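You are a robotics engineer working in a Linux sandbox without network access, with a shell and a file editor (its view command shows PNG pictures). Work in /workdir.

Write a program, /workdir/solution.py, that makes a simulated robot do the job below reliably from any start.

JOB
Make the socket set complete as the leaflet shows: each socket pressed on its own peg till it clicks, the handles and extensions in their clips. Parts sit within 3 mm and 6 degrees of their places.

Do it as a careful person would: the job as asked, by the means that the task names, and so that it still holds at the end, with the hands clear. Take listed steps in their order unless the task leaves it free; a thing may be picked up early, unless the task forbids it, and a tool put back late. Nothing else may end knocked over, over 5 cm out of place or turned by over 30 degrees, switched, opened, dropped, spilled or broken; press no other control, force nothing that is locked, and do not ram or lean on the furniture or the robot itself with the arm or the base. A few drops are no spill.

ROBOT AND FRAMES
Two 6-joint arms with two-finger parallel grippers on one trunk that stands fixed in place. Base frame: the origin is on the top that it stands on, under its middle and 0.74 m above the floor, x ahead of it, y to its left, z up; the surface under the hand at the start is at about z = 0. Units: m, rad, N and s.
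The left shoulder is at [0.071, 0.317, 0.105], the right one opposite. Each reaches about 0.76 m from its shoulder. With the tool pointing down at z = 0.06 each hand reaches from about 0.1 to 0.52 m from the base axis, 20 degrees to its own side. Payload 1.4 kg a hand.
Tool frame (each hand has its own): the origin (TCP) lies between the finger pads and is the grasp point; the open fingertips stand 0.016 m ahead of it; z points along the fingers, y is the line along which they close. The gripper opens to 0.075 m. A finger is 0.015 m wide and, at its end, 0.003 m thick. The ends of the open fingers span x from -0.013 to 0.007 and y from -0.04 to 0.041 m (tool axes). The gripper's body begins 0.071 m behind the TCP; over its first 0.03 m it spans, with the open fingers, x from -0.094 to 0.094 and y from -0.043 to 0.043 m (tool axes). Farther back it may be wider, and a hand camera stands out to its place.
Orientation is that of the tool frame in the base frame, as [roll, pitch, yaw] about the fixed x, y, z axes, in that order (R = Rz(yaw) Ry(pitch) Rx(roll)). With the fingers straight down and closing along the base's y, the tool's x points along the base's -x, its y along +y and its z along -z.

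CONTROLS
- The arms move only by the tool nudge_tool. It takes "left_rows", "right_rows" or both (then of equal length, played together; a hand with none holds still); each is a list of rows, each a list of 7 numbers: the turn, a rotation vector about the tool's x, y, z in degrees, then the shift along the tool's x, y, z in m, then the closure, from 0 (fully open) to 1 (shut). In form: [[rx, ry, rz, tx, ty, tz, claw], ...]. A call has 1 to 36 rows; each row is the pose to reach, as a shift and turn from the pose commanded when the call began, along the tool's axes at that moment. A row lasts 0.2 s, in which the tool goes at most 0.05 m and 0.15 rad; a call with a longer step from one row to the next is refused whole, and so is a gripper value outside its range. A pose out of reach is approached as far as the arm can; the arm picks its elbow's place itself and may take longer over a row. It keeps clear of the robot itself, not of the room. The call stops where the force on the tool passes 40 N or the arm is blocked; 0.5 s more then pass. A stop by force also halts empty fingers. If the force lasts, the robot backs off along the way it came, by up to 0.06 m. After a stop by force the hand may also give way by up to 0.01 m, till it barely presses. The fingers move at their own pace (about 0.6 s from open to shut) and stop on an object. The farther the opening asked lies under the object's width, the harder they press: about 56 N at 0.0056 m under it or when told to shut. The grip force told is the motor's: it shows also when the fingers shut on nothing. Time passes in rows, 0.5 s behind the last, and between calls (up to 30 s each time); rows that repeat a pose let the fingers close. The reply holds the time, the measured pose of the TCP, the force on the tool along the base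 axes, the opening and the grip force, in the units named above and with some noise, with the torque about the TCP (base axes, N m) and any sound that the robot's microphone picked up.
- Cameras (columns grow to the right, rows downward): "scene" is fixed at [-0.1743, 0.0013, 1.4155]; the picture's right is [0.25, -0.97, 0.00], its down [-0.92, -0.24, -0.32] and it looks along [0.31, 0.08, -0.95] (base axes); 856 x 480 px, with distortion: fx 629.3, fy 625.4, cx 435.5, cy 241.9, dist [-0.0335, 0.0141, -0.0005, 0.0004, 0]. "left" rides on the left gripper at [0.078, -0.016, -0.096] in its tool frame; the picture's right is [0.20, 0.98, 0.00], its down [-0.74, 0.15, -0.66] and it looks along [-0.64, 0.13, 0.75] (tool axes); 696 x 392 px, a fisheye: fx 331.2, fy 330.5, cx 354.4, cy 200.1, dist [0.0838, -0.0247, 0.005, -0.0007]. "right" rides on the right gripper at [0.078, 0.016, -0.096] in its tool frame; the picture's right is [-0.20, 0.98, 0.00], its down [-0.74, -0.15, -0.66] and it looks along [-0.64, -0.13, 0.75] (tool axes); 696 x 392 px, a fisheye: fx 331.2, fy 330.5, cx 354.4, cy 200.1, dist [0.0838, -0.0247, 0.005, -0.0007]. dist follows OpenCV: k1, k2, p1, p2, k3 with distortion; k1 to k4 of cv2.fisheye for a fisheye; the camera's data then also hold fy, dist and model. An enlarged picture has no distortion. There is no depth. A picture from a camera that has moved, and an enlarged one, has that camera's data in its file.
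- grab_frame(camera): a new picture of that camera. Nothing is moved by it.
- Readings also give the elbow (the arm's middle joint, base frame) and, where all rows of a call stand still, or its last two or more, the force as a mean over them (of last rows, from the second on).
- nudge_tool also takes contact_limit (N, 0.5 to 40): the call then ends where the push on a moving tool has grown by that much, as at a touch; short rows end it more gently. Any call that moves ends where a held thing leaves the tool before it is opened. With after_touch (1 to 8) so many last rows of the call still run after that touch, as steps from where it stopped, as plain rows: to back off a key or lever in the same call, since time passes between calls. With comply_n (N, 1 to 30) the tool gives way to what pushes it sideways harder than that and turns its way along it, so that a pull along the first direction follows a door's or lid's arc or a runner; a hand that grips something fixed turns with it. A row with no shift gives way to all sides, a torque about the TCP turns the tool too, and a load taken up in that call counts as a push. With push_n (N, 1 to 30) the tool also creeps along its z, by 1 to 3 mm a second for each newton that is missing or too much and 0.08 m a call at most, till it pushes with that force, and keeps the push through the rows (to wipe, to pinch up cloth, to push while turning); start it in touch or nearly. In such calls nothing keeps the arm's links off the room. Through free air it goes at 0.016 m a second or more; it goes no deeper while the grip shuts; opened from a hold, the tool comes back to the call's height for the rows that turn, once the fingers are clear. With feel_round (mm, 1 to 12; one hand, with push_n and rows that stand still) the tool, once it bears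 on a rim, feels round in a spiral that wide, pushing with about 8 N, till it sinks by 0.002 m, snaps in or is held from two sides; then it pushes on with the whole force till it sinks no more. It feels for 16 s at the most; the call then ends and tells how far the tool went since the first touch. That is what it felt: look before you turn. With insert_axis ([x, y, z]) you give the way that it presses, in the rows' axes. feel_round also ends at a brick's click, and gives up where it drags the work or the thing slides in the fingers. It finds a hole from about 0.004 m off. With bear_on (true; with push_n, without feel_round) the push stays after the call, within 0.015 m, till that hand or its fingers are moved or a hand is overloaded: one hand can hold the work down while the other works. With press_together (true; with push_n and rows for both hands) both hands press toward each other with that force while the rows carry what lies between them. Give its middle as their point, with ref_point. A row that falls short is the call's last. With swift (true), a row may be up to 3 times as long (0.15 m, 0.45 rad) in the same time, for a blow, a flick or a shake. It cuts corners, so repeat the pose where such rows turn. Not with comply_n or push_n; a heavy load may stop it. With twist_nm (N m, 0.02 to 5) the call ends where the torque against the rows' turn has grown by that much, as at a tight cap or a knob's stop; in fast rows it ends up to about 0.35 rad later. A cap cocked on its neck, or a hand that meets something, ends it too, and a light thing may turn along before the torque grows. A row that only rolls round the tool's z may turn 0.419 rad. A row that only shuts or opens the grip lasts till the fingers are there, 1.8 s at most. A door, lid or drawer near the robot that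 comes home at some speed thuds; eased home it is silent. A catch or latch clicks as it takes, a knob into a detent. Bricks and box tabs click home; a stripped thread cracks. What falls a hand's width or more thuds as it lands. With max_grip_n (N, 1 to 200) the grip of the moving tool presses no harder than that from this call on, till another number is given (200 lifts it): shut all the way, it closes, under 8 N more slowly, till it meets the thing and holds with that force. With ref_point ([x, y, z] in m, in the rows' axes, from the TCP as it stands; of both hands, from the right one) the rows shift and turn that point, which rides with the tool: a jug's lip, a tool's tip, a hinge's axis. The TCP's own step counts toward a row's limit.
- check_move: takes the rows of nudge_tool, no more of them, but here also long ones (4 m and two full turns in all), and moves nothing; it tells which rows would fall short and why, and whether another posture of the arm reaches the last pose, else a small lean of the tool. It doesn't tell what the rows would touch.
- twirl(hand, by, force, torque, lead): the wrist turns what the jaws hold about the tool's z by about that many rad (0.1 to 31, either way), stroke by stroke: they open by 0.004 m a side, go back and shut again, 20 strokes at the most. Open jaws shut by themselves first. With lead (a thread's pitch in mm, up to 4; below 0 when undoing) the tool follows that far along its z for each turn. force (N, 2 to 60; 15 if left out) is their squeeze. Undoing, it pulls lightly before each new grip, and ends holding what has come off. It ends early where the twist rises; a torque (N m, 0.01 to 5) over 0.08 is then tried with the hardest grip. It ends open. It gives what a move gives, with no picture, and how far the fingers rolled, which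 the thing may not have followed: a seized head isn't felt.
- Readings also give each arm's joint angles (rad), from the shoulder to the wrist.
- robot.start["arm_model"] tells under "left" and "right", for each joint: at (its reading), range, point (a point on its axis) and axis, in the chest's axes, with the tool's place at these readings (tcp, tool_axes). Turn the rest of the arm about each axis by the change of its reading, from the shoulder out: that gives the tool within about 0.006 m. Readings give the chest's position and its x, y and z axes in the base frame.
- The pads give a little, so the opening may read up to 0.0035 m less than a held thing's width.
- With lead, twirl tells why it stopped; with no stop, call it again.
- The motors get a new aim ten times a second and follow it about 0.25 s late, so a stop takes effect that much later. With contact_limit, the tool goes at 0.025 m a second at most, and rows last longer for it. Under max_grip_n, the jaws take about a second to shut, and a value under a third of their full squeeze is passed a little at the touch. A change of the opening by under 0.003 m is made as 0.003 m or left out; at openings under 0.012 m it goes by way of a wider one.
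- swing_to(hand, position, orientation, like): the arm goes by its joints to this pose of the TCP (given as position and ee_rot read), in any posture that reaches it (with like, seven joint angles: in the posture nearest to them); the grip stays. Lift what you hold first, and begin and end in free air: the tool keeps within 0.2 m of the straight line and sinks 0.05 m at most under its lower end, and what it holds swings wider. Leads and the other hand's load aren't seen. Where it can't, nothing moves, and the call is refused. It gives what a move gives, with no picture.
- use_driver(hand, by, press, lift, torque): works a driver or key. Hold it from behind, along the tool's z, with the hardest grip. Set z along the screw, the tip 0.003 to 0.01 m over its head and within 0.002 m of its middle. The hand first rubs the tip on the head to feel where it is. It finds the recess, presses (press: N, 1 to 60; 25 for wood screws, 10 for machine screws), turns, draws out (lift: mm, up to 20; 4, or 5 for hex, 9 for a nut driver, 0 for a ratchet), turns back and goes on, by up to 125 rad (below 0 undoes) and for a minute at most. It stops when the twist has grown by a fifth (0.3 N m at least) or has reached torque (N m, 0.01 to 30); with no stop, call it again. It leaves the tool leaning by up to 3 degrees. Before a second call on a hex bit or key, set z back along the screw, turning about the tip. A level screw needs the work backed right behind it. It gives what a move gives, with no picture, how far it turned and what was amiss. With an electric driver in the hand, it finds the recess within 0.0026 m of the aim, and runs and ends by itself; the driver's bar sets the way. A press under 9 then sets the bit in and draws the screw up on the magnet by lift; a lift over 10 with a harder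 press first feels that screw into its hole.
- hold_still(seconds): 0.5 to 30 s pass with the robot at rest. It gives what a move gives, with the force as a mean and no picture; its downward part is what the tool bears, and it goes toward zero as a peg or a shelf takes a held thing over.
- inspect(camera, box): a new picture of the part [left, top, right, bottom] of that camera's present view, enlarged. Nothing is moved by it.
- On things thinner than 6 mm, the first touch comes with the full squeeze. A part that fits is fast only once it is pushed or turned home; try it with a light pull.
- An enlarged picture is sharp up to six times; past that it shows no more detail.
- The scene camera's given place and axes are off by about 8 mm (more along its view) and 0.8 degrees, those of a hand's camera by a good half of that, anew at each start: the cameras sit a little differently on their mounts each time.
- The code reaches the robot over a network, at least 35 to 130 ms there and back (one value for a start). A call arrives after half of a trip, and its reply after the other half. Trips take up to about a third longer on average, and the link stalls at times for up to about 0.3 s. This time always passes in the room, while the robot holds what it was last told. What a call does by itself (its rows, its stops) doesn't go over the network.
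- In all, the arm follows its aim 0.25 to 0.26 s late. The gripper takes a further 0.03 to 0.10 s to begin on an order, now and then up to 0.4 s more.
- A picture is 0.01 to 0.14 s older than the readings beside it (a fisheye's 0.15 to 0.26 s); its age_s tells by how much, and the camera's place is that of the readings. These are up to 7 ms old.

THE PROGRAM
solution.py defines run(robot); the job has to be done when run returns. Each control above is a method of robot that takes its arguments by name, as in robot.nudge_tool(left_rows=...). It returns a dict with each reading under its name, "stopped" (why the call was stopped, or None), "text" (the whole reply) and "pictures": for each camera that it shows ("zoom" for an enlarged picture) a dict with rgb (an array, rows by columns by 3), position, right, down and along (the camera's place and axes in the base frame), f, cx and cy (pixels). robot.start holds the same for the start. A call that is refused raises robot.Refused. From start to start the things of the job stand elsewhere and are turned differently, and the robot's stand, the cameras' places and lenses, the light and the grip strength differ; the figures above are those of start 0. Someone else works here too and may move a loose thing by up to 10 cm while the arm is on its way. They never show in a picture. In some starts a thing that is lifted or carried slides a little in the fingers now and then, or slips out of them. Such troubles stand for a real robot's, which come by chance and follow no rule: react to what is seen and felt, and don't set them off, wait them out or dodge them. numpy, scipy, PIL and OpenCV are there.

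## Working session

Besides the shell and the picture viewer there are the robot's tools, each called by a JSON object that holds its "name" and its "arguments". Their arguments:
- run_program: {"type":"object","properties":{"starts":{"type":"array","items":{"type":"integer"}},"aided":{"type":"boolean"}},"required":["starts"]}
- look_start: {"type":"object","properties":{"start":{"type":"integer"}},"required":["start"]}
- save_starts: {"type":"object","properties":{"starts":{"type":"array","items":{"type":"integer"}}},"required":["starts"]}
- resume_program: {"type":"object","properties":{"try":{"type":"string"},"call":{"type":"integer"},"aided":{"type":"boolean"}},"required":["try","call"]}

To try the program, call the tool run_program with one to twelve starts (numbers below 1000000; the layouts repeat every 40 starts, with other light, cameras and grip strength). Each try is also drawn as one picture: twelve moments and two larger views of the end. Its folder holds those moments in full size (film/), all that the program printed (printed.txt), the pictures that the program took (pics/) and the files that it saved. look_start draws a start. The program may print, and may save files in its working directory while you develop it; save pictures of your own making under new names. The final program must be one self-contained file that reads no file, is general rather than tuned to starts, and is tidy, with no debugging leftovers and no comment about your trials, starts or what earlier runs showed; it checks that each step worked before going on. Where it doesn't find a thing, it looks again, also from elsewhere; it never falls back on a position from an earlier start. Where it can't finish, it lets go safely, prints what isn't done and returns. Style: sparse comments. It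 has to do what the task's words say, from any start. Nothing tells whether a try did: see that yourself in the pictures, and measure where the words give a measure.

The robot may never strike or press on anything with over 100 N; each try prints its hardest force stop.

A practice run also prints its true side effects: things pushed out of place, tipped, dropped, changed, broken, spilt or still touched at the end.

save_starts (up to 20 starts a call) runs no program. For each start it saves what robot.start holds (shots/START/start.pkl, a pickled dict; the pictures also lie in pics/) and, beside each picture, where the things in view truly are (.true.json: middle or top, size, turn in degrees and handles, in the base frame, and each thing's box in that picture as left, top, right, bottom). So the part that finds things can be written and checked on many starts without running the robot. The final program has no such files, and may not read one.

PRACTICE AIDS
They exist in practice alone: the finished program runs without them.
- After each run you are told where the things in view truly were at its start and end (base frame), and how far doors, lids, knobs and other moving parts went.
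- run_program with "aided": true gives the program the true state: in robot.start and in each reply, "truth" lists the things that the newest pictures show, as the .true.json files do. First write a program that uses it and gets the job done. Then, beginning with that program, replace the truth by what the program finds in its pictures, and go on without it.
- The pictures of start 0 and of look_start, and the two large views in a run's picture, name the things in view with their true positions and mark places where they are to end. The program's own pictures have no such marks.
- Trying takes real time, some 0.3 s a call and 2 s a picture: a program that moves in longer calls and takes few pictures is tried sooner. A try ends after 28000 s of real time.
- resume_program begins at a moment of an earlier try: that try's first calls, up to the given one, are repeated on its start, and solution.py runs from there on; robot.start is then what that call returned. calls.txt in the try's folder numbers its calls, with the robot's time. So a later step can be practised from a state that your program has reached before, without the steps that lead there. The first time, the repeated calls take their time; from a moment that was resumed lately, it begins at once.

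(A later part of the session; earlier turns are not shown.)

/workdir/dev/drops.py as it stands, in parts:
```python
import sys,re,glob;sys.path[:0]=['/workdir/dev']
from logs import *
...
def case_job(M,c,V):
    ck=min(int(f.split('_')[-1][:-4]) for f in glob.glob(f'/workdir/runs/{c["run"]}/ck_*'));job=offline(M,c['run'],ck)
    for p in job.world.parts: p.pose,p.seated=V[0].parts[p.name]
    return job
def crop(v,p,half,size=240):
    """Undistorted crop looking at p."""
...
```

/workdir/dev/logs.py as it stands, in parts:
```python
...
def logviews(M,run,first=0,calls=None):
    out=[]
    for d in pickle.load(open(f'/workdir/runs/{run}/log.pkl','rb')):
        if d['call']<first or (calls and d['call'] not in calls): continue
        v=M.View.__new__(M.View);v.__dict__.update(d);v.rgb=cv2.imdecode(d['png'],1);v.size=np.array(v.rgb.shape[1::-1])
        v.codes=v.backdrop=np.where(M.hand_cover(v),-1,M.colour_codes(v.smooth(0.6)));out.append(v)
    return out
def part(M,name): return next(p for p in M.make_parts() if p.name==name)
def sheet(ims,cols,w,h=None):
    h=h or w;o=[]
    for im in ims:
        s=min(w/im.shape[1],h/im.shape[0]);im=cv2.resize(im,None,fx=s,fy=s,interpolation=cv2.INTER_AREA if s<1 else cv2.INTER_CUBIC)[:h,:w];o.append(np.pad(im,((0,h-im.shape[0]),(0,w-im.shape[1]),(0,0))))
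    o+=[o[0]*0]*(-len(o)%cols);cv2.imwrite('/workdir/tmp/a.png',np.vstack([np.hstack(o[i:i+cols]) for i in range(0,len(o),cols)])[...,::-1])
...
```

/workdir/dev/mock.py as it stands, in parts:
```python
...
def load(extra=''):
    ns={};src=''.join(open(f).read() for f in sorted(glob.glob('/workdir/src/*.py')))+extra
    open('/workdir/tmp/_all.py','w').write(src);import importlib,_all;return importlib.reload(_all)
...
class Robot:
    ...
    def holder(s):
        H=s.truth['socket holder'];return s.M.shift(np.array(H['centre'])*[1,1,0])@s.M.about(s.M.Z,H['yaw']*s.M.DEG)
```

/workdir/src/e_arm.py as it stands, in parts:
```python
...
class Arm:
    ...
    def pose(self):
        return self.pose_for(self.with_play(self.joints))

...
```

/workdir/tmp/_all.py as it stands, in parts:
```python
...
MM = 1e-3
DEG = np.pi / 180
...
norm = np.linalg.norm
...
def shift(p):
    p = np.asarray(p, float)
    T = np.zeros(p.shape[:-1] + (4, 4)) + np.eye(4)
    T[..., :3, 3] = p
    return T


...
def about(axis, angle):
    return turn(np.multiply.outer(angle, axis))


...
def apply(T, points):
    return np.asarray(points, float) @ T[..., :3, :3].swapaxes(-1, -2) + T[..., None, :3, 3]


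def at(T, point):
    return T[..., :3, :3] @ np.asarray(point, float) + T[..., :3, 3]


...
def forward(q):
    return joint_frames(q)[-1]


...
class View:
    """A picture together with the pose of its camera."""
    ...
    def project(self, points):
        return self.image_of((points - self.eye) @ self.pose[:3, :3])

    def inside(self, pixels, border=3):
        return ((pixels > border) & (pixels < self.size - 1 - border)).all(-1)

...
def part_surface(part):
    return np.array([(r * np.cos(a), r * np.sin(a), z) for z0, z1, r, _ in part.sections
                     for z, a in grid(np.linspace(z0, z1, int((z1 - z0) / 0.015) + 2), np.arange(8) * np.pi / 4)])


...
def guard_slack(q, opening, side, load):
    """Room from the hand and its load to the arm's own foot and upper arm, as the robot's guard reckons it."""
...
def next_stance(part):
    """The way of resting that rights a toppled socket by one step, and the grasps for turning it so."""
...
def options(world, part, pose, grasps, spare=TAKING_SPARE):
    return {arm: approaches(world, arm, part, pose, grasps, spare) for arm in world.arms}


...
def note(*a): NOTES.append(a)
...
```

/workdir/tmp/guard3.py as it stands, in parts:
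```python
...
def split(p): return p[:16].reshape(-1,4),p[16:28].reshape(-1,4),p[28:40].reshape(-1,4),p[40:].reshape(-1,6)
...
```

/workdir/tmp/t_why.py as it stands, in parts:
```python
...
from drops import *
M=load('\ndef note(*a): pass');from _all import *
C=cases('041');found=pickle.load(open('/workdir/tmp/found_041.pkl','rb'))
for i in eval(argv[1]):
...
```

{"name": "run_program", "arguments": {"starts": [61,76,43,50,58,67], "aided": true}}

```text
start 61: the program did not end by itself; ended at 1526 s after 735 calls; force stops 0; side effects: none; picture: runs/042_start61/film.png
truly, at the start (base frame, m): socket holder middle [0.296, -0.114, 0.018], turned -91.0 degrees; ratchet handle middle [0.455, 0.35, 0.017], turned 14.0 degrees; short extension middle [0.42, -0.467, 0.01], turned -106.0 degrees; long extension middle [0.405, -0.56, 0.009], turned 5.0 degrees; spinner handle middle [0.491, 0.2, 0.013], turned -103.0 degrees; red-banded socket middle [0.173, 0.127, 0.021], turned -114.0 degrees; orange-banded socket middle [0.103, -0.471, 0.021], turned -44.0 degrees; yellow-banded socket middle [0.285, 0.186, 0.021], turned 70.0 degrees; green-banded socket middle [0.287, -0.436, 0.021], turned 73.0 degrees; teal-banded socket middle [0.352, 0.263, 0.019], turned -116.0 degrees; blue-banded socket middle [0.238, -0.352, 0.019], turned -79.0 degrees; purple-banded socket middle [0.236, 0.25, 0.019], turned 10.0 degrees; pink-banded socket middle [0.442, -0.315, 0.019], turned -179.0 degrees; brown-banded socket middle [0.206, 0.19, 0.019], turned -25.0 degrees; white-banded socket middle [0.138, -0.289, 0.019], turned -53.0 degrees; black-banded socket middle [0.285, 0.293, 0.019], turned 125.0 degrees
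truly, at the end (base frame, m): socket holder middle [0.296, -0.114, 0.018], turned -91.0 degrees; ratchet handle middle [0.455, 0.35, 0.017], turned 14.0 degrees; short extension middle [0.42, -0.467, 0.01], turned -106.0 degrees; long extension middle [0.405, -0.56, 0.009], turned 5.0 degrees; spinner handle middle [0.491, 0.2, 0.013], turned -103.0 degrees; red-banded socket middle [0.378, 0.034, 0.033], turned -144.0 degrees; orange-banded socket middle [0.377, -0.02, 0.033], turned 117.0 degrees; yellow-banded socket middle [0.375, -0.07, 0.033], turned 20.0 degrees; green-banded socket middle [0.375, -0.117, 0.033], turned 164.0 degrees; teal-banded socket middle [0.373, -0.16, 0.031], turned 157.0 degrees; blue-banded socket middle [0.372, -0.2, 0.031], turned -26.0 degrees; purple-banded socket middle [0.372, -0.237, 0.031], turned -69.0 degrees; pink-banded socket middle [0.371, -0.271, 0.031], turned 112.0 degrees; brown-banded socket middle [0.314, 0.037, 0.031], turned -45.0 degrees; white-banded socket middle [0.313, -0.006, 0.031], turned 128.0 degrees; black-banded socket middle [0.312, -0.05, 0.031], turned 42.0 degrees

start 76: the program ran to its end; ended at 1849 s after 890 calls; force stops 0; side effects: none; picture: runs/042_start76/film.png
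truly, at the start (base frame, m): socket holder middle [0.319, 0.084, 0.018], turned -97.0 degrees; ratchet handle middle [0.436, 0.545, 0.017], turned -12.0 degrees; short extension middle [0.423, -0.179, 0.01], turned -87.0 degrees; long extension middle [0.335, -0.348, 0.009], turned 0.0 degrees; spinner handle middle [0.443, 0.379, 0.013], turned -92.0 degrees; red-banded socket middle [0.144, 0.282, 0.021], turned -101.0 degrees; orange-banded socket middle [0.173, -0.311, 0.021], turned -24.0 degrees; yellow-banded socket middle [0.29, 0.396, 0.021], turned 73.0 degrees; green-banded socket middle [0.166, -0.203, 0.021], turned 85.0 degrees; teal-banded socket middle [0.354, 0.46, 0.019], turned -144.0 degrees; blue-banded socket middle [0.111, -0.121, 0.019], turned -69.0 degrees; purple-banded socket middle [0.178, 0.458, 0.019], turned -3.0 degrees; pink-banded socket middle [0.217, -0.173, 0.019], turned 130.0 degrees; brown-banded socket middle [0.19, 0.385, 0.019], turned -44.0 degrees; white-banded socket middle [0.181, -0.255, 0.019], turned -83.0 degrees; black-banded socket middle [0.243, 0.476, 0.019], turned 113.0 degrees
truly, at the end (base frame, m): socket holder middle [0.319, 0.084, 0.018], turned -97.0 degrees; ratchet handle middle [0.287, 0.145, 0.036], turned -97.0 degrees; short extension middle [0.266, -0.034, 0.031], turned -96.0 degrees; long extension middle [0.246, 0.182, 0.031], turned -97.0 degrees; spinner handle middle [0.224, 0.006, 0.031], turned -97.0 degrees; red-banded socket middle [0.414, 0.225, 0.033], turned 150.0 degrees; orange-banded socket middle [0.408, 0.172, 0.033], turned 44.0 degrees; yellow-banded socket middle [0.402, 0.121, 0.033], turned -24.0 degrees; green-banded socket middle [0.396, 0.075, 0.033], turned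 139.0 degrees; teal-banded socket middle [0.391, 0.032, 0.031], turned 136.0 degrees; blue-banded socket middle [0.387, -0.008, 0.031], turned -55.0 degrees; purple-banded socket middle [0.382, -0.044, 0.031], turned -139.0 degrees; pink-banded socket middle [0.378, -0.078, 0.031], turned 175.0 degrees; brown-banded socket middle [0.35, 0.234, 0.031], turned -110.0 degrees; white-banded socket middle [0.345, 0.191, 0.031], turned 55.0 degrees; black-banded socket middle [0.34, 0.148, 0.031], turned 62.0 degrees
left: ['short extension']
real 3177 calls 890

start 43: the program did not end by itself; ended at 1080 s after 554 calls; force stops 0; side effects: none; picture: runs/042_start43/film.png
truly, at the start (base frame, m): socket holder middle [0.34, -0.211, 0.018], turned -91.0 degrees; ratchet handle middle [0.439, 0.227, 0.017], turned -1.0 degrees; short extension middle [0.346, -0.567, 0.01], turned -82.0 degrees; long extension middle [0.388, -0.689, 0.009], turned 26.0 degrees; spinner handle middle [0.439, 0.084, 0.013], turned -101.0 degrees; red-banded socket middle [0.132, -0.004, 0.021], turned -58.0 degrees; orange-banded socket middle [0.085, -0.547, 0.021], turned 10.0 degrees; yellow-banded socket middle [0.276, 0.093, 0.021], turned 60.0 degrees; green-banded socket middle [0.291, -0.512, 0.021], turned 81.0 degrees; teal-banded socket middle [0.355, 0.14, 0.019], turned -133.0 degrees; blue-banded socket middle [0.129, -0.439, 0.019], turned -90.0 degrees; purple-banded socket middle [0.1, 0.157, 0.019], turned -25.0 degrees; pink-banded socket middle [0.441, -0.46, 0.019], turned 144.0 degrees; brown-banded socket middle [0.139, 0.092, 0.019], turned -58.0 degrees; white-banded socket middle [0.24, -0.437, 0.019], turned -69.0 degrees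; black-banded socket middle [0.242, 0.18, 0.019], turned 78.0 degrees
truly, at the end (base frame, m): socket holder middle [0.34, -0.211, 0.018], turned -91.0 degrees; ratchet handle middle [0.439, 0.227, 0.017], turned -1.0 degrees; short extension middle [0.346, -0.567, 0.01], turned -82.0 degrees; long extension middle [0.388, -0.689, 0.009], turned 26.0 degrees; spinner handle middle [0.439, 0.084, 0.013], turned -101.0 degrees; red-banded socket middle [0.421, -0.062, 0.033], turned -97.0 degrees; orange-banded socket middle [0.42, -0.115, 0.033], turned -160.0 degrees; yellow-banded socket middle [0.419, -0.166, 0.033], turned 73.0 degrees; green-banded socket middle [0.418, -0.213, 0.033], turned -178.0 degrees; teal-banded socket middle [0.417, -0.256, 0.031], turned -136.0 degrees; blue-banded socket middle [0.416, -0.296, 0.031], turned -58.0 degrees; purple-banded socket middle [0.415, -0.333, 0.031], turned -52.0 degrees; pink-banded socket middle [0.414, -0.367, 0.031], turned 95.0 degrees; brown-banded socket middle [0.357, -0.059, 0.031], turned -95.0 degrees; white-banded socket middle [0.111, -0.62, 0.011], turned 27.0 degrees; black-banded socket middle [0.377, -0.088, 0.031], turned 38.0 degrees

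start 50: the program ran to its end; ended at 2630 s after 1195 calls; force stops 1, the hardest at 43 N; side effects: none; picture: runs/042_start50/film.png
truly, at the start (base frame, m): socket holder middle [0.345, -0.118, 0.018], turned -94.0 degrees; ratchet handle middle [0.271, 0.369, 0.017], turned 4.0 degrees; short extension middle [0.481, -0.387, 0.01], turned -59.0 degrees; long extension middle [0.316, -0.581, 0.009], turned -13.0 degrees; spinner handle middle [0.419, 0.203, 0.013], turned -78.0 degrees; red-banded socket middle [0.126, 0.002, 0.021], turned -100.0 degrees; orange-banded socket middle [0.15, -0.39, 0.021], turned -39.0 degrees; yellow-banded socket middle [0.149, 0.126, 0.021], turned 43.0 degrees; green-banded socket middle [0.289, -0.422, 0.021], turned 58.0 degrees; teal-banded socket middle [0.332, 0.248, 0.019], turned -161.0 degrees; blue-banded socket middle [0.217, -0.362, 0.019], turned -97.0 degrees; purple-banded socket middle [0.225, 0.302, 0.019], turned 23.0 degrees; pink-banded socket middle [0.41, -0.377, 0.019], turned 167.0 degrees; brown-banded socket middle [0.343, 0.2, 0.019], turned -14.0 degrees; white-banded socket middle [0.228, -0.419, 0.019], turned -55.0 degrees; black-banded socket middle [0.309, 0.299, 0.019], turned 118.0 degrees
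truly, at the end (base frame, m): socket holder middle [0.346, -0.118, 0.018], turned -94.0 degrees; ratchet handle middle [0.31, -0.06, 0.036], turned -93.0 degrees; short extension middle [0.301, -0.238, 0.031], turned -95.0 degrees; long extension middle [0.268, -0.024, 0.031], turned -93.0 degrees; spinner handle middle [0.257, -0.202, 0.031], turned -93.0 degrees; red-banded socket middle [0.433, 0.028, 0.033], turned -61.0 degrees; orange-banded socket middle [0.43, -0.026, 0.033], turned -119.0 degrees; yellow-banded socket middle [0.426, -0.077, 0.034], turned 21.0 degrees; green-banded socket middle [0.424, -0.123, 0.033], turned 117.0 degrees; teal-banded socket middle [0.421, -0.167, 0.031], turned 114.0 degrees; blue-banded socket middle [0.419, -0.207, 0.031], turned 22.0 degrees; purple-banded socket middle [0.416, -0.243, 0.031], turned -83.0 degrees; pink-banded socket middle [0.414, -0.277, 0.031], turned 115.0 degrees; brown-banded socket middle [0.369, 0.033, 0.031], turned -35.0 degrees; white-banded socket middle [0.367, -0.01, 0.031], turned 14.0 degrees; black-banded socket middle [0.364, -0.054, 0.031], turned -14.0 degrees
left: []
real 3800 calls 1195

start 58: the program ran to its end; ended at 2131 s after 960 calls; force stops 0; side effects: none; picture: runs/042_start58/film.png
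truly, at the start (base frame, m): socket holder middle [0.289, 0.184, 0.018], turned -99.0 degrees; ratchet handle middle [0.281, 0.671, 0.017], turned -11.0 degrees; short extension middle [0.365, -0.179, 0.01], turned -84.0 degrees; long extension middle [0.199, -0.261, 0.009], turned -2.0 degrees; spinner handle middle [0.432, 0.512, 0.013], turned -96.0 degrees; red-banded socket middle [0.154, 0.427, 0.021], turned -91.0 degrees; orange-banded socket middle [0.143, -0.193, 0.021], turned 8.0 degrees; yellow-banded socket middle [0.294, 0.487, 0.021], turned 66.0 degrees; green-banded socket middle [0.288, -0.134, 0.021], turned 71.0 degrees; teal-banded socket middle [0.367, 0.556, 0.019], turned -137.0 degrees; blue-banded socket middle [0.2, -0.065, 0.019], turned -76.0 degrees; purple-banded socket middle [0.087, 0.446, 0.019], turned -42.0 degrees; pink-banded socket middle [0.331, -0.058, 0.019], turned 175.0 degrees; brown-banded socket middle [0.197, 0.52, 0.019], turned -49.0 degrees; white-banded socket middle [0.109, -0.015, 0.019], turned -56.0 degrees; black-banded socket middle [0.227, 0.436, 0.019], turned 123.0 degrees
truly, at the end (base frame, m): socket holder middle [0.289, 0.184, 0.018], turned -99.0 degrees; ratchet handle middle [0.262, 0.245, 0.035], turned -99.0 degrees; short extension middle [0.231, 0.069, 0.031], turned -99.0 degrees; long extension middle [0.219, 0.281, 0.033], turned -99.0 degrees; spinner handle middle [0.192, 0.111, 0.031], turned -99.0 degrees; red-banded socket middle [0.39, 0.32, 0.033], turned -170.0 degrees; orange-banded socket middle [0.381, 0.267, 0.033], turned 130.0 degrees; yellow-banded socket middle [0.373, 0.217, 0.033], turned -35.0 degrees; green-banded socket middle [0.366, 0.171, 0.033], turned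 53.0 degrees; teal-banded socket middle [0.359, 0.128, 0.031], turned 115.0 degrees; blue-banded socket middle [0.352, 0.089, 0.031], turned -64.0 degrees; purple-banded socket middle [0.346, 0.052, 0.031], turned 142.0 degrees; pink-banded socket middle [0.341, 0.019, 0.031], turned -154.0 degrees; brown-banded socket middle [0.327, 0.332, 0.031], turned -65.0 degrees; white-banded socket middle [0.32, 0.289, 0.031], turned 15.0 degrees; black-banded socket middle [0.313, 0.246, 0.031], turned 105.0 degrees
left: ['long extension']
real 3402 calls 960

start 67: the program ran to its end; ended at 1868 s after 879 calls; force stops 0; side effects: none; picture: runs/042_start67/film.png
truly, at the start (base frame, m): socket holder middle [0.337, 0.194, 0.018], turned -92.0 degrees; ratchet handle middle [0.359, 0.655, 0.017], turned 21.0 degrees; short extension middle [0.451, -0.127, 0.01], turned -80.0 degrees; long extension middle [0.349, -0.286, 0.009], turned 29.0 degrees; spinner handle middle [0.462, 0.487, 0.013], turned -100.0 degrees; red-banded socket middle [0.132, 0.42, 0.021], turned -68.0 degrees; orange-banded socket middle [0.115, -0.098, 0.021], turned -41.0 degrees; yellow-banded socket middle [0.278, 0.491, 0.021], turned 76.0 degrees; green-banded socket middle [0.281, -0.112, 0.021], turned 72.0 degrees; teal-banded socket middle [0.387, 0.541, 0.019], turned -127.0 degrees; blue-banded socket middle [0.082, 0.055, 0.019], turned -90.0 degrees; purple-banded socket middle [0.164, 0.484, 0.019], turned -29.0 degrees; pink-banded socket middle [0.371, -0.05, 0.019], turned 151.0 degrees; brown-banded socket middle [0.217, 0.502, 0.019], turned -57.0 degrees; white-banded socket middle [0.196, -0.125, 0.019], turned -49.0 degrees; black-banded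 socket middle [0.212, 0.44, 0.019], turned 133.0 degrees
truly, at the end (base frame, m): socket holder middle [0.337, 0.194, 0.018], turned -92.0 degrees; ratchet handle middle [0.303, 0.251, 0.035], turned -92.0 degrees; short extension middle [0.296, 0.072, 0.031], turned -91.0 degrees; long extension middle [0.256, 0.285, 0.031], turned -92.0 degrees; spinner handle middle [0.251, 0.108, 0.031], turned -91.0 degrees; red-banded socket middle [0.419, 0.343, 0.033], turned -69.0 degrees; orange-banded socket middle [0.418, 0.289, 0.033], turned -12.0 degrees; yellow-banded socket middle [0.416, 0.238, 0.033], turned -26.0 degrees; green-banded socket middle [0.415, 0.192, 0.033], turned 72.0 degrees; teal-banded socket middle [0.414, 0.148, 0.031], turned 141.0 degrees; blue-banded socket middle [0.413, 0.108, 0.031], turned -72.0 degrees; purple-banded socket middle [0.412, 0.072, 0.031], turned 152.0 degrees; pink-banded socket middle [0.411, 0.037, 0.031], turned -171.0 degrees; brown-banded socket middle [0.355, 0.346, 0.031], turned -99.0 degrees; white-banded socket middle [0.354, 0.302, 0.031], turned 72.0 degrees; black-banded socket middle [0.353, 0.259, 0.031], turned 69.0 degrees
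left: ['short extension']
real 3206 calls 879
```

```bash
cd /workdir; free -m; for s in 61 43; do ls runs/042_start$s | tr '\n' ' '; cat runs/042_start$s/printed.txt | tail -n 5; tail -n 4 runs/042_start$s/notes.txt; tail -n 2 runs/042_start$s/calls.txt | cut -c1-200; done; ./ev.sh 042 2500
```

```text
               total        used        free      shared  buff/cache   available
Mem:            3984         354        3313          13         547        3629
Swap:              0           0           0
calls.txt ck_118.pkl ck_143.pkl ck_166.pkl ck_186.pkl ck_204.pkl ck_227.pkl ck_301.pkl ck_332.pkl ck_348.pkl ck_369.pkl ck_402.pkl ck_561.pkl ck_579.pkl ck_658.pkl ck_674.pkl ck_693.pkl film film.png notes.txt pics printed.txt solution.py 727    holder 0.0 292.0 0.72 [-1.7, -0.2, 0.5]
731    holder 0.0 249.0 0.71 [-0.5, -0.4, -0.4]
733    holder 0.0 552.0 0.71 [-0.1, 1.1, -0.4]
735    holder 0.0 573.0 0.68 [-0.7, -0.2, 1.4]
734 1525.3 s nudge_tool
735 1525.6 s grab_frame
calls.txt ck_120.pkl ck_143.pkl ck_223.pkl ck_239.pkl ck_270.pkl ck_287.pkl ck_305.pkl ck_328.pkl ck_346.pkl ck_369.pkl ck_385.pkl film film.png notes.txt pics printed.txt solution.py 548    holder 0.0 0.0 0.0 [0.0, 0.0, 0.0]
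550    holder 0.0 0.0 0.0 [0.0, 0.0, 0.0]
552    holder 0.0 0.0 0.0 [0.0, -0.0, -0.0]
554    holder 0.0 250.0 0.54 [-1.1, -0.4, 0.0]
553 1080.1 s nudge_tool
554 1080.2 s grab_frame
== 042_start43
153 T INJECTED; 175 LEG orange socket right 13.8 rest; 206 id orange 8.25; 266 retry2 green; 396 T INJECTED; 418 LEG black socket right 6.25 rest; 424 heard: pop; 447 LEG black socket right 7.31 rest; 477 LEG black socket right 8.18 rest; 508 LEG black socket right 10.41 rest; 514 T missed black socket; 534 LEG black socket right 7.75 rest; 540 T missed black socket
== 042_start50
183 retry2 yellow; 205 LEG teal socket left 13.77 rest; 229 T INJECTED; 247 LEG teal socket right 7.82 rest; 278 LEG teal socket right 7.67 rest; 309 id teal 8.25; 342 LEG purple socket left 13.3 rest; 444 T INJECTED; 467 LEG black socket right 7.51 rest; 499 LEG black socket right 8.4 rest; 534 LEG black socket right 8.32 rest; 570 LEG black socket right 8.36 rest; 611 LEG black socket right 8.13 rest; 640 LEG black socket right 6.57 rest; 671 id black 8.55; 769 T INJECTED; 789 LEG deep blue socket right 10.52 rest; 796 stopped in row 1 (right hand): the force on the tool passed its limit ; 796 T right arm stopped: stopped in row 1 (right hand): force on tool pass; 797 LEG deep blue socket right 10.19 rest; 833 id deep blue 7.18; 853 retry2 deep blue; 896 check 0.41 0.0; 921 T INJECTED; 990 id spinner handle 8.04; 1008 check 0.11 4.0; 1042 T missed spinner handle; 1115 id spinner handle 7.83; 1130 retry2 spinner handle right 1.7 home; 1134 retry3 spinner handle right 1.7 home; 1141 retry4 spinner handle right 1.7 home; 1145 retry5 spinner handle right 1.7 home; 1186 check 0.41 0.0
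== 042_start58
159 T INJECTED; 175 LEG yellow socket left 13.13 rest; 206 id yellow 7.61; 330 T INJECTED; 348 LEG brown socket left 14.26 rest; 375 id brown 6.57; 453 heard: thud; 453 T INJECTED; 474 LEG deep red socket left 14.11 rest; 506 id deep red 7.02; 596 T INJECTED; 653 id short extension 8.73; 689 check 0.38 0.25; 755 check 0.35 2.75; 937 NO WAY long extension [530.3, -76.7, 15.0]; 945 NO WAY long extension [530.3, -76.7, 15.0]; 951 NO WAY long extension [530.3, -76.7, 15.0]
== 042_start61
238 T INJECTED; 256 LEG blue socket right 14.44 rest; 285 id blue 8.2; 301 LEG purple socket left 13.1 rest; 369 LEG deep yellow socket right 14.33 rest; 383 right hand out of reach, approached as far as the arm can: row 13 (row; 383 T right arm stopped: short of its aim; 384 right hand out of reach, approached as far as the arm can: row 3 (row ; 407 T black socket gone; 425 id black 8.55; 433 T INJECTED; 455 LEG black socket left 4.29 rest; 463 T missed black socket; 484 LEG black socket right 6.73 rest; 513 LEG black socket right 5.92 rest; 543 id black 8.38; 589 T INJECTED; 611 LEG deep red socket right 14.56 rest; 642 id deep red 7.78; 708 right hand out of reach, approached as far as the arm can: row 2 (row ; 708 T right arm stopped: short of its aim; 712 right hand out of reach, approached as far as the arm can: row 2 (row 
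== 042_start67
119 id red 5.14; 228 heard: thud; 228 T INJECTED; 246 LEG purple socket left 12.99 rest; 273 id purple 8.48; 342 T INJECTED; 360 LEG white socket left 8.09 rest; 389 LEG white socket left 6.44 rest; 420 id white 7.28; 500 T INJECTED; 520 LEG deep yellow socket left 12.76 rest; 553 id deep yellow 7.22; 612 T INJECTED; 776 NO WAY short extension [566.1, -101.0, 20.2]; 858 check 0.38 -0.5; 864 NO WAY short extension [566.1, -101.0, 20.2]; 870 NO WAY short extension [566.1, -101.0, 20.2]
== 042_start76
122 LEG deep red socket left 14.6 rest; 162 retry2 red; 165 LEG orange socket right 12.84 rest; 255 T INJECTED; 279 LEG teal socket left 13.23 rest; 310 id teal 8.36; 410 LEG white socket right 14.37 rest; 435 T INJECTED; 453 LEG white socket left 10.18 rest; 482 id white 7.37; 504 stopped in row 5 (left hand): the held thing left the tool; the comman; 504 T slip left hand; 523 id black 8.65; 592 T INJECTED; 616 LEG deep yellow socket right 13.8 rest; 654 id deep yellow 8.02; 728 T INJECTED; 794 NO WAY short extension [557.9, -60.9, 23.2]; 875 NO WAY short extension [557.9, -60.9, 23.2]; 881 NO WAY short extension [557.9, -60.9, 23.2]
```

```bash
cd /workdir; for r in 042_start43 042_start50 042_start61; do echo == $r; grep -h "seek black\|LEG black\|spot black\|missed\|width\|VS\|identify black" runs/$r/notes.txt | awk -v a=$([ $r = 042_start43 ] && echo 390 || ([ $r = 042_start50 ] && echo 440 || echo 430)) '$1>=a && $1<a+130' | sed 's/\.0\b//g; s/, /,/g; s/  */ /g; s/black socket//; s/VS est [^ ]* //' | cut -c1-100; done
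```

```text
== 042_start43
392 width left -1.7 [-0.3,-0.4,0.8] [-0,-160,-0]
410 seek  [36.7,39.5,25,36.3,36.2,27.4] [373.9,-90.6,33.5] [0,-0.3,-0.9]
418 seek  [37.2,41.2,25.7,36.9,26.6,26.9] [373.4,-86,31.5] [-0,-0.1,-1]
418 true [-59.6,20.8,0] tilt 0 yaw 47
418 LEG  right 6.25 rest
420 spot  0.12 0.78 [2.2,-4,-0]
420 true [-59.6,20.8,0] tilt 0 yaw 47
423 width right -5 [0.1,-3.9,-1.6] [-0,50,0]
441 seek  [44.3,39.9,35.2,43,31,38.6] [212,-585,11.8] [-0.5,-0.9,-0.2]
447 seek  [43.7,38,38.7,42.4,35.6,33.8] [213,-581.7,12] [-0.5,-0.9,-0.2]
447 true [-58.6,20.8,0] tilt 0 yaw 38
447 LEG  right 7.31 rest
449 spot  0.5 1.81 [2.2,2.9,0]
449 true [-58.6,20.8,0] tilt 0 yaw 38
452 width right -1.7 [0.3,0.4,-0.6] [-0,65,0]
470 seek  [36.8,31.2,32.7,35.1,35.7,33.4] [208.1,-587.5,17.8] [-0.8,-0.3,-0.5]
477 seek  [38.4,34.2,36.2,34.5,34.7,32.5] [204.3,-589.9,13.3] [-1,-0,-0.2]
477 true [-58.6,20.8,0] tilt 0 yaw 38
477 LEG  right 8.18 rest
479 spot  0.52 1.81 [1.2,-3,0]
479 true [-58.6,20.8,0] tilt 0 yaw 38
482 width right -0.9 [0.3,0.7,-0.3] [0,90,0]
500 seek  [41.6,36.6,33.7,41.8,40.8,43.7] [164.6,-599.1,21] [-0.2,0.4,-0.9]
508 seek  [44.3,26.5,44.1,42.8,43.4,43.3] [164.1,-600.2,21] [-0.1,0.4,-0.9]
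508 true [-58.6,20.8,0] tilt 0 yaw 38
508 LEG  right 10.41 rest
510 spot  0.5 1.9 [3.8,0.9,0]
510 true [-58.6,20.8,0] tilt 0 yaw 38
513 width right -22 [0.3,-1.8,-1.3] [-0,50,0]
514 TROUBLE missed the 
== 042_start50
441 width left -1.3 [-0.4,0.8,1.6] [-0,-160,-0]
461 seek  [33.7,24.8,31.8,24,27.8,34.5] [328.3,-30.6,25.5] [-1,0.1,-0.3]
467 seek  [42.7,31.8,33.7,29.7,32.6,28.9] [328.8,-34.6,23.8] [-1,0.2,-0.1]
467 true [-12,-31.4,-8] tilt 96 yaw 72
467 LEG  right 7.51 rest
469 spot  0.45 1.81 [1.7,0.9,0]
469 true [-12,-31.4,-8] tilt 96 yaw 72
472 width right -1.8 [-0.9,0.6,1.1] [0,90,0]
493 seek  [55.3,44,37.2,49.2,51.8,49.8] [154.2,-33.5,11.2] [0.1,-1,-0.1]
499 seek  [54.5,38.2,41.8,43.1,52,47.5] [153.9,-35.1,12.6] [0.2,-1,-0.2]
499 true [-9.7,-206.7,-20] tilt 96 yaw 19
499 LEG  right 8.4 rest
503 spot  0.71 1.82 [-1.7,0.2,0]
503 true [-9.7,-206.7,-20] tilt 96 yaw 19
506 width right -1.5 [1.3,-0,-0.6] [0,90,0]
528 seek  [51.7,39.6,36.2,45.6,32.9,26.1] [139.3,-5.9,13.4] [-0.4,-0.9,-0.2]
534 seek  [51.8,38.1,40.4,39.7,30.4,27.3] [140.6,-6.2,12.5] [-0.3,-0.9,-0.2]
534 true [-37.8,-220.7,-20] tilt 96 yaw -16
534 LEG  right 8.32 rest
538 spot  0.72 1.82 [-2.4,1.1,-0]
538 true [-37.8,-220.7,-20] tilt 96 yaw -16
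541 width right -1.8 [0.1,-1,1.5] [0,90,0]
564 seek  [52.3,36.9,25.4,36.4,36.7,24] [159.1,-26.8,12.5] [-0.4,-0.9,-0.2]
== 042_start61
430 width left -1.6 [-0.1,-0.2,-0.1] [-0,-170,-0]
449 seek  [30.3,29.3,29.8,27.6,28.6,27.4] [338.6,18.8,33] [-0.1,0.5,-0.9]
455 seek  [27,24.2,27,28.8,23.3,23.1] [338.7,20.6,33.5] [-0.5,0.1,-0.9]
455 true [30.2,-28.6,-8] tilt 96 yaw -88
455 LEG  left 4.29 rest
459 spot  0.43 1.56 [-1,-3,-0]
459 true [30.2,-28.6,-8] tilt 96 yaw -88
462 width left -22 [0.8,-0.5,-1.6] [-0,50,0]
463 TROUBLE missed the 
478 seek  [26.3,24.1,19.1,22.1,20.1,16.6] [290.3,-78.3,23.1] [-1,0.1,-0]
484 seek  [32.8,25.6,30.8,26.7,26.6,22.6] [281.8,-93,23.4] [-0.3,-1,0]
484 true [30.2,-28.6,-8] tilt 96 yaw -88
484 LEG  right 6.73 rest
486 spot  0.4 1.79 [5,-0.3,0]
486 true [30.2,-28.6,-8] tilt 96 yaw -88
489 width right -1.6 [0.6,2.2,-0.7] [0,90,0]
507 seek  [64,45.6,42.8,40.9,47.5,30.9] [362.1,-387.8,11.4] [-1,-0,-0.1]
513 seek  [66.3,47.8,44.9,50,63.8,34.8] [362.3,-387.6,11.3] [-1,-0,-0.1]
513 true [335.2,35.7,-20] tilt 96 yaw -88
513 LEG  right 5.92 rest
515 spot  0.64 1.26 [-3.7,0.2,-0]
515 true [335.2,35.7,-20] tilt 96 yaw -88
519 width right -1.8 [1.2,0.6,-1] [0,130,0]
537 seek  [36.4,21.7,18.8,15.3,13.5,13.7] [357.3,-432.6,19.1] [0,-0,1]
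543 seek  [38.6,19.4,15.2,13.7,15.4,13] [357.9,-432.5,19.2] [-0,0,1]
543 identify  8.38
543 true [379.3,29.5,-12] tilt 0 yaw -30
543 LEG  right 14.56 home
545 spot  0.8 0 [-0.6,-0.6,0]
545 true [379.3,29.5,-12] tilt 0 yaw -30
548 width right -1.4 [0.6,0.3,1.3] [-0,-160,-0]
553 true [1.7,2.9,21] tilt 1 yaw 41
```

```bash
cd /workdir; f(){ awk -v a=$2 -v b=$3 '$1>=a && $1<=b' runs/042_start$1/notes.txt | grep -v " in \[\|holder" | sed 's/\.0\b//g; s/, /,/g; s/  */ /g; s/VS est [^ ]* //' | cut -c1-${4:-130}; echo; }; f 61 369 386 330; f 61 700 712 330; f 50 789 799; python - <<'E'
import re,glob
for d in sorted(glob.glob('/workdir/runs/042*')):
    out=[];tool=False;prev=''
    for l in open(d+'/notes.txt'):
        l=re.sub(' +',' ',l.strip());c,_,t=l.partition(' ');v=[float(x) for x in re.findall(r'-?\d+\.\d+',t)]
        f=lambda v:','.join(f'{x:g}' for x in v)
        if t.startswith('LEG'):
            tool='socket' not in t and 'home' in t
            if tool: out.append(f'\n {c} {t[4:9]} {t.split()[-3][0]}')
        elif t.startswith('check'): out.append(f'| C {f(v)}')
        elif t.startswith('VS') and prev.startswith('check') and len(v)>3: out.append(f'T {f(v[3:7])}')
        elif tool and t.startswith('VS') and len(v)>3 and not prev.startswith(('spot','seek','ident')): out.append('h '+f([round(a-b,1) for a,b in zip(v[:3],v[3:6])]))
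        elif tool and t.startswith('down'): out.append(f'D {v[2]:g}/{v[-1]:.1f}')
        if 'holder' not in t: prev=t
    print('==',d[-11:],' '.join(out))
E
```

```text
369 CHECKPOINT brown socket 369
369 LEG deep yellow socket right 14.33 rest
373 spot deep yellow socket 0.72 0 [-0.6,1.2,0]
373 VS est [166.7,-138.9,-12]
376 width right -1.47 [-0.6,-0.4,-0.2] [-0,-170,-0]
382 LEG white socket right -18.52 home
383 TEXT nudge_tool right hand out of reach,approached as far as the arm can: row 13 (row 13: the arm would meet the robot's body; short by 0.003 m and 0.017 rad)
383 TROUBLE the right arm stopped: short of its aim
384 TEXT nudge_tool right hand out of reach,approached as far as the arm can: row 3 (row 3: joint 4 at its end (1 is at the shoulder); short by 0.005 m and 0 rad)
384 LEG white socket right -25.46 home

700 width right -0.89 [-0.6,1.5,1.9] [-0,-140,-0]
703 hold 1 71 0.62 [-0,0.1,0] [-0.8,-0.2,0.2]
705 VS est [-0.2,1.1,22.8]
707 down [4.7,0.4,6.7] [-1.1,-1,7.8] 57.29
708 TEXT nudge_tool right hand out of reach,approached as far as the arm can: row 2 (row 2: the arm would meet the robot's body; short by 0.021 m and 0.07 rad)
708 TROUBLE the right arm stopped: short of its aim
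712 TEXT nudge_tool right hand out of reach,approached as far as the arm can: row 2 (row 2: the arm would meet the robot's body; short by 0.008 m and 0.035 rad)

789 seek deep blue socket [35.3,13.6,12.8,10.2,12.9,7.7] [329.3,-253.1,38.1] [-0.8,0.2,0.5]
789 VS est [-10.8,-28,-6.9]
789 LEG deep blue socket right 10.52 rest
791 spot deep blue socket 0.41 0.52 [1.9,-1.7,0]
791 VS est [-6.3,-26.7,-6.9]
796 TEXT nudge_tool stopped in row 1 (right hand): the force on the tool passed its limit at 43 N (the readings are from after the
796 TROUBLE the right arm stopped: stopped in row 1 (right hand): the force on the tool passed its limit at 43 N (the readings are
797 LEG deep blue socket right 10.19 rest

== 042_start43 
== 042_start50 
 857 short r h -0.7,-1.7,-1 D -0.1/0.3 | C 0.63,-0.25 T 1,0.6,0.5,15 
 873 ratch l h 0.9,0,-7 D 0.8/0.0 | C 0.41,0 T -0,-2,5.5,7 
 909 spinn r 
 990 spinn r h -0.8,0.4,-0.8 D 2.1/1.3 | C 0.11,4 T 5.2,1.3,2.5,104 
 1115 spinn r h -1.8,-0.6,1.9 D 3/-0.2 D 3/-0.1 D 3.3/-0.1 D 6.3/-0.6 D 1.6/-0.3 | C 0.51,1 T 2.2,1.1,0.5,105 
 1162 long  r h -0.2,1,-0.9 D -1.1/-0.4 | C 0.55,0.75 T -0.1,-0.4,0.5,15 | C 0.6,-1 T -1.1,1.5,0.5,15 | C 0.41,0 T -0,-2,5.5,12 | C 0.57,0.5 T 2.2,1.1,0.5,105 | C 0.59,0.75 T -0.1,-0.4,0.5,15
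== 042_start58 
 584 short r 
 653 short l h 0.3,0.1,-2.3 D -1.6/0.4 | C 0.55,0.75 T -1.2,-1.3,0.5,105 
 671 ratch l h 1.7,-1,-7 D 1/-0.5 | C 0.38,0.25 T -0.7,1.8,4.5,15 
 701 spinn l h -0.1,0.8,0.1 D -0.5/-0.1 | C 0.54,1.25 T -0.5,-0.4,0.5,15 
 733 long  l h 0.3,-0.8,-1.8 D -0.4/0.6 | C 0.35,2.75 T 3.3,-0.3,2.5,13 | C 0.63,0 T -1.2,-1.3,0.5,105 | C 0.53,0 T -0.7,1.8,4.5,15 | C 0.48,1.25 T -0.5,-0.4,0.5,15 | C 0.62,0.25 T -1.2,-1.3,0.5,105 | C 0.57,0.5 T -0.7,1.8,4.5,15 | C 0.48,1.25 T -0.5,-0.4,0.5,15 | C 0.66,0.5 T -1.2,-1.3,0.5,105 | C 0.51,0.25 T -0.7,1.8,4.5,15 | C 0.5,1.75 T -0.5,-0.4,0.5,15
== 042_start61 
== 042_start67 
 602 short r 
 776 ratch l h 2.9,0.4,-7.1 D 0.9/0.3 | C 0.51,0 T -0.5,2,4.5,15 
 807 spinn l h -0.7,-0.8,-0.9 D -1.2/0.0 | C 0.56,1 T 1.1,1.1,0.5,15 
 837 long  l h -0.9,0.6,-1.1 D -1.3/-0.8 | C 0.38,-0.5 T 0.1,-0.1,0.5,15 | C 0.55,0 T -0.5,2,4.5,15 | C 0.58,1 T 1.1,1.1,0.5,15 | C 0.54,-1 T 0.1,-0.1,0.5,15 | C 0.52,0.25 T -0.5,2,4.5,15 | C 0.6,1 T 1.1,1.1,0.5,15 | C 0.58,-0.5 T 0.1,-0.1,0.5,15 | C 0.52,0.25 T -0.5,2,4.5,15 | C 0.59,0.75 T 1.1,1.1,0.5,15 | C 0.57,-0.75 T 0.1,-0.1,0.5,15
== 042_start76 
 717 short r 
 794 ratch l h 1.6,0.8,-7.9 D -1/-0.2 | C 0.49,0 T -1.3,-1.2,5.5,6 
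 815 spinn l h -0.4,0.4,-1.9 D -1.4/-0.2 | C 0.54,0.5 T 1.2,-0.8,0.5,15 
 848 long  l h 0.5,1,0.1 D 2.4/-0.1 | C 0.56,0.75 T -0.2,-0.4,0.5,15 | C 0.55,1 T -1.3,-1.2,5.5,6 | C 0.54,0.25 T 1.2,-0.8,0.5,15 | C 0.58,0.5 T -0.2,-0.4,0.5,15 | C 0.5,0.75 T -1.3,-1.2,5.5,6 | C 0.63,-0.75 T 1.2,-0.8,0.5,15 | C 0.56,0.5 T -0.2,-0.4,0.5,15 | C 0.53,0.75 T -1.3,-1.2,5.5,6 | C 0.61,-0.75 T 1.2,-0.8,0.5,15 | C 0.59,0.75 T -0.2,-0.4,0.5,15
```

```bash
cd /workdir; cat > tmp/rh.py <<'E'
from sys import path,argv;path[:0]=['/workdir/dev']
from drops import *
M=load('\ndef note(*a): pass');from _all import *
ims=[]
for run in ('040_start92','042_start67','042_start58','042_start76'):
    L=pickle.load(open(f'/workdir/runs/{run}/log.pkl','rb'));best=[]
    for d in L:
        t=next((t for t in d['truth'] if t['name']=='ratchet handle'),None)
        if not t or d['holder'] is None or not .033<t['centre'][2]<.038 or d['zoom']: continue
        p=part(M,'ratchet handle');c=at(d['holder']@p.home,Z*.212);v=View.__new__(View);v.__dict__.update(d);v.size=np.array([696,392])
        px=v.project(c)
        if v.inside(px,40) and (px[1]<200 or abs(px[0]-354)>150): best.append((norm(v.eye-c),d['call'],t['tilt']))
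    del L
    for _,call,tilt in sorted(best)[:4]:
        v=logviews(M,run,calls={call})[0];c=at(v.holder@p.home,Z*.212);im,pr=crop(v,c,.036,300)
        cv2.putText(im,f'{run[-2:]} {call} roll {tilt}',(2,14),0,.5,(255,255,0),1);ims.append(im)
sheet(ims,8,230)
E
python tmp/rh.py
```

```text
(no output)
```

View /workdir/tmp/a.png

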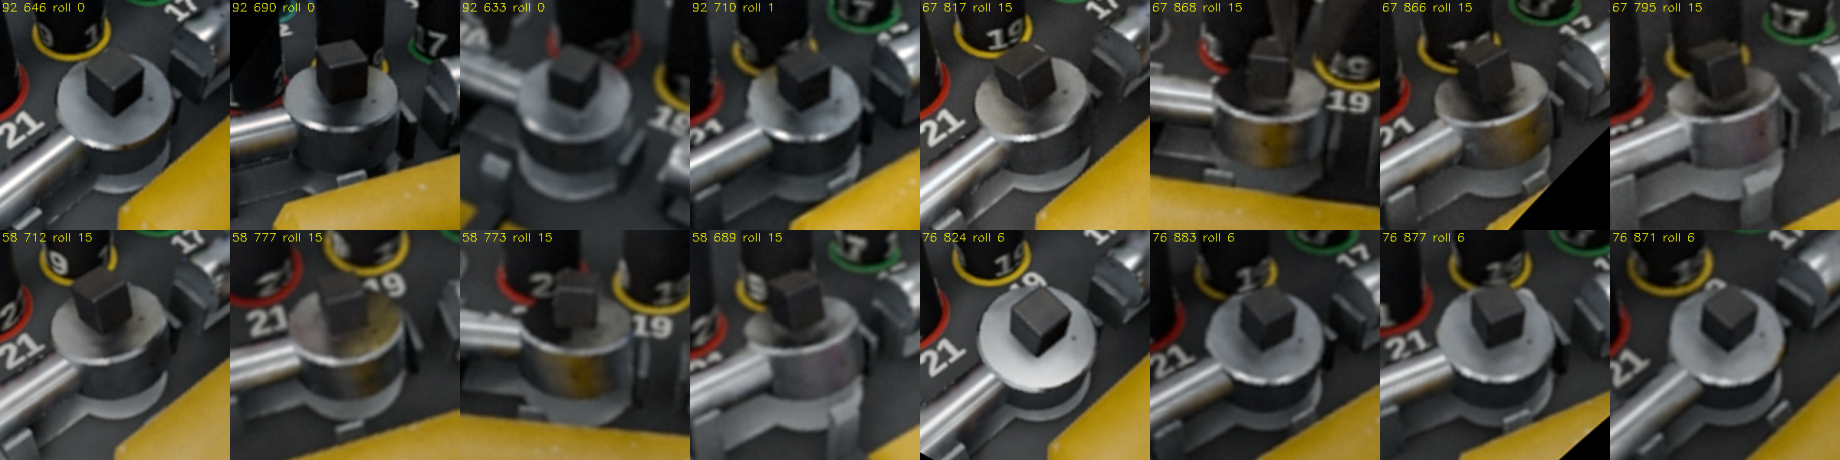

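```bash
cd /workdir; f(){ awk -v a=$2 -v b=$3 '$1>=a && $1<=b' runs/042_start$1/notes.txt | grep -v "holder" | sed 's/\.0\b//g; s/, /,/g; s/  */ /g' | cut -c1-${4:-130}; echo; }; f 50 993 1008; f 50 1118 1152; f 58 736 755; python - <<'E'
import sys;sys.path[:0]=['/workdir/dev']
from drops import *
M=load('\ndef note(*a): pass');from _all import *
for run,cs in(('041_start61',(491,517)),('040_start61',(705,))):
  for m in pickle.load(open(f'/workdir/runs/{run}/moves.pkl','rb')):
    if any(c-1<=m['call']<=c for c in cs):
        p=m['held'] and part(M,m['held']);load_=np.pad(apply(m['hold'],part_surface(p)),((0,0),(0,1))) if p else np.zeros((0,4))
        q=np.array([m['q0'],m['q'],m['a']]);print(m['call'],m['held'],np.round(m['q'],2),np.round(guard_slack(q,.022,1 if m['hand']=='left' else -1,load_)/MM,1),np.round(forward(m['q'])[:3,3],3),np.round(forward(m['q'])[:3,2],2))
E
```

```text
993 in [-0.9,2,0.4]
994 in [0.3,0.1,-1.5]
996 width right -1.2 [1.9,1.6,0.1] [-0,90,0]
1001 VS est [-2.5,0.2,17.7] true [-1.7,-0.2,18.5] tilt 104 yaw -94
1002 in [0,-0.2,-0.1]
1003 down [-0.1,-3.7,2.1] [1.1,-0.5,3.6] 1.31
1008 check 0.11 4
1008 VS est [-0,0,0] true [5.2,1.3,2.5] tilt 104 yaw -93

1118 in [1.9,-1.5,0.4]
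1119 in [-0.3,-0.3,-2.3]
1121 width right -0.8 [-0.2,0.2,0.7] [121,-12.7,-121]
1125 VS est [-0.6,0.4,20.4] true [1.2,1,18.5] tilt 105 yaw -92
1126 in [-0.2,-0.4,0.1]
1127 down [0.6,0.1,3] [0.6,0.8,6.6] -0.2
1129 in [0.5,-0.8,0.6]
1130 down [-0.1,-0.3,3] [1.2,-1.6,5.8] -0.1
1132 in [1.8,0.4,-0.4]
1133 in [-0.6,-0.3,-0.3]
1134 down [-0.1,-0.1,3.3] [0.2,1.2,5.6] -0.14
1136 in [-2.4,-0.9,-0.2]
1137 in [-2.6,-0.9,-0.1]
1138 in [-1.7,-0.7,0]
1139 in [-0.6,-1.1,-0.2]
1140 in [-0.1,-0.7,-0.3]
1141 down [1.4,-1,6.3] [2.3,-6.7,10.9] -0.63
1143 in [-1.5,-0.2,-1.1]
1144 in [0.9,-0.3,0.8]
1145 down [0.3,1.1,1.6] [1.1,-0.8,3.8] -0.32
1150 check 0.51 1
1150 VS est [-0,0,0] true [2.2,1.1,0.5] tilt 105 yaw -93
1150 CHECKPOINT spinner handle 1150
1150 LEG long extension right 5.28 rest
1152 spot long extension 0.82 0.68 [-2,-1.3,-0]
1152 VS est [552,84.6,-21.9] true [552.2,86.4,-21.5] tilt 15 yaw -13

737 spot long extension 0.83 0.81 [-2.2,-0.8,0.1]
737 VS est [362.7,37,-21.8] true [362.2,35.3,-20.5] tilt 13 yaw -15
738 in [0.8,-2.2,4.3]
739 in [-0.1,-1.4,2]
741 width left -1 [0.5,-0.5,-1.3] [109.6,0,-142.8]
746 VS est [-1.8,1.1,16.7] true [-2.1,1.9,18.5] tilt 16 yaw -99
747 in [0.5,1.3,-1.2]
748 in [1.3,0.6,-0.3]
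749 in [-0.6,-0.2,-0.7]
750 down [-1.5,-2.6,-0.4] [0.8,-0.2,4.8] 0.56
755 check 0.35 2.75
755 VS est [-0,-0,0] true [3.3,-0.3,2.5] tilt 13 yaw -99

490 deep blue socket [ 0.12 -0.54  2.54  0.47 -0.04 -0.06] [17.5 21.6 20.1] [ 0.243  0.032 -0.038] [ 0.61  0.11 -0.79]
491 deep blue socket [ 0.11 -0.53  2.55  0.46 -0.04 -0.06] [21.6 21.5 21.5] [ 0.243  0.032 -0.043] [ 0.6   0.11 -0.79]
516 deep blue socket [ 0.19 -0.53  2.53  0.48  0.12  0.13] [28.2 33.6 27.5] [ 0.247  0.031 -0.034] [ 0.63 -0.01 -0.78]
517 deep blue socket [ 0.19 -0.52  2.54  0.46  0.13  0.13] [33.6 34.9 34.9] [ 0.248  0.031 -0.038] [ 0.63 -0.01 -0.78]
705 deep blue socket [ 0.1  -0.51  2.55  0.48 -0.06 -0.07] [20.7 20.1 20.1] [ 0.241  0.03  -0.047] [ 0.58  0.12 -0.81]
```

```bash
cd /workdir; cat > tmp/t_loop.py <<'E'
from sys import path,argv;path[:0]=['/workdir/dev']
from drops import *
M=load('\ndef note(*a): pass');from _all import *
for call in (502,537,573,614):
    V=logviews(M,'042_start50',calls=range(call-2,call+3))[-1:];job=case_job(M,dict(run='042_start50'),V);w=job.world;p=w.parts[10];p.stray=True
    st,G=next_stance(p);print(call,np.round(p.middle/MM),np.round(p.pose[:3,2],2))
    for tilt in (None,-6,0):
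        T=p.pose if tilt is None else shift(p.middle*[1,1,0]+Z*(.011+tilt*.0001))@about(Z,np.arctan2(p.pose[1,2],p.pose[0,2]))@about(Y,(90-tilt)*DEG)@shift(-Z*.019)
        O=options(w,p,T,G);print('   ',tilt,[np.round(O[a][0]).tolist() for a in w.arms])
print(np.round([g.cost for g in G],1))
E
python tmp/t_loop.py
```

```text
502 [154. -35.  13.] [ 0.18 -0.96 -0.2 ]
    None [[-inf, -inf, -inf, -inf, -inf, -inf, -inf, -inf], [-14.0, -inf, -inf, -inf, -inf, -inf, -inf, -inf]]
    -6 [[-inf, -inf, -inf, -inf, -inf, -inf, -inf, -inf], [10.0, -21.0, -inf, -inf, -inf, -inf, -inf, -inf]]
    0 [[-inf, -inf, -inf, -inf, -inf, -inf, -inf, -inf], [13.0, 12.0, -16.0, -inf, -inf, -inf, -inf, -inf]]
537 [141.  -6.  13.] [-0.34 -0.92 -0.2 ]
    None [[-inf, -inf, -inf, -inf, -inf, -inf, -inf, -inf], [-11.0, -inf, -inf, -inf, -inf, -inf, -inf, -inf]]
    -6 [[-inf, -inf, -inf, -inf, -inf, -inf, -inf, -inf], [11.0, -20.0, -inf, -inf, -inf, -inf, -inf, -inf]]
    0 [[-inf, -inf, -inf, -inf, -inf, -inf, -inf, -inf], [13.0, 13.0, -15.0, -inf, -inf, -inf, -inf, -inf]]
573 [159. -27.  12.] [-0.5  -0.85 -0.19]
    None [[-inf, -inf, -inf, -inf, -inf, -inf, -inf, -inf], [7.0, -inf, -inf, -inf, -inf, -inf, -inf, -inf]]
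    -6 [[-inf, -inf, -inf, -inf, -inf, -inf, -inf, -inf], [11.0, -21.0, -inf, -inf, -inf, -inf, -inf, -inf]]
    0 [[-inf, -inf, -inf, -inf, -inf, -inf, -inf, -inf], [13.0, 12.0, -16.0, -inf, -inf, -inf, -inf, -inf]]
614 [170. -19.  13.] [-0.14 -0.96 -0.22]
    None [[-inf, -inf, -inf, -inf, -inf, -inf, -inf, -inf], [-22.0, -inf, -inf, -inf, -inf, -inf, -inf, -inf]]
    -6 [[-inf, -inf, -inf, -inf, -inf, -inf, -inf, -inf], [11.0, -20.0, -inf, -inf, -inf, -inf, -inf, -inf]]
    0 [[-inf, -inf, -inf, -inf, -inf, -inf, -inf, -inf], [13.0, 13.0, -15.0, -inf, -inf, -inf, -inf, -inf]]
[4.5 4.1 3.7 2.8 0.7 1.6 2.  2.4]
```

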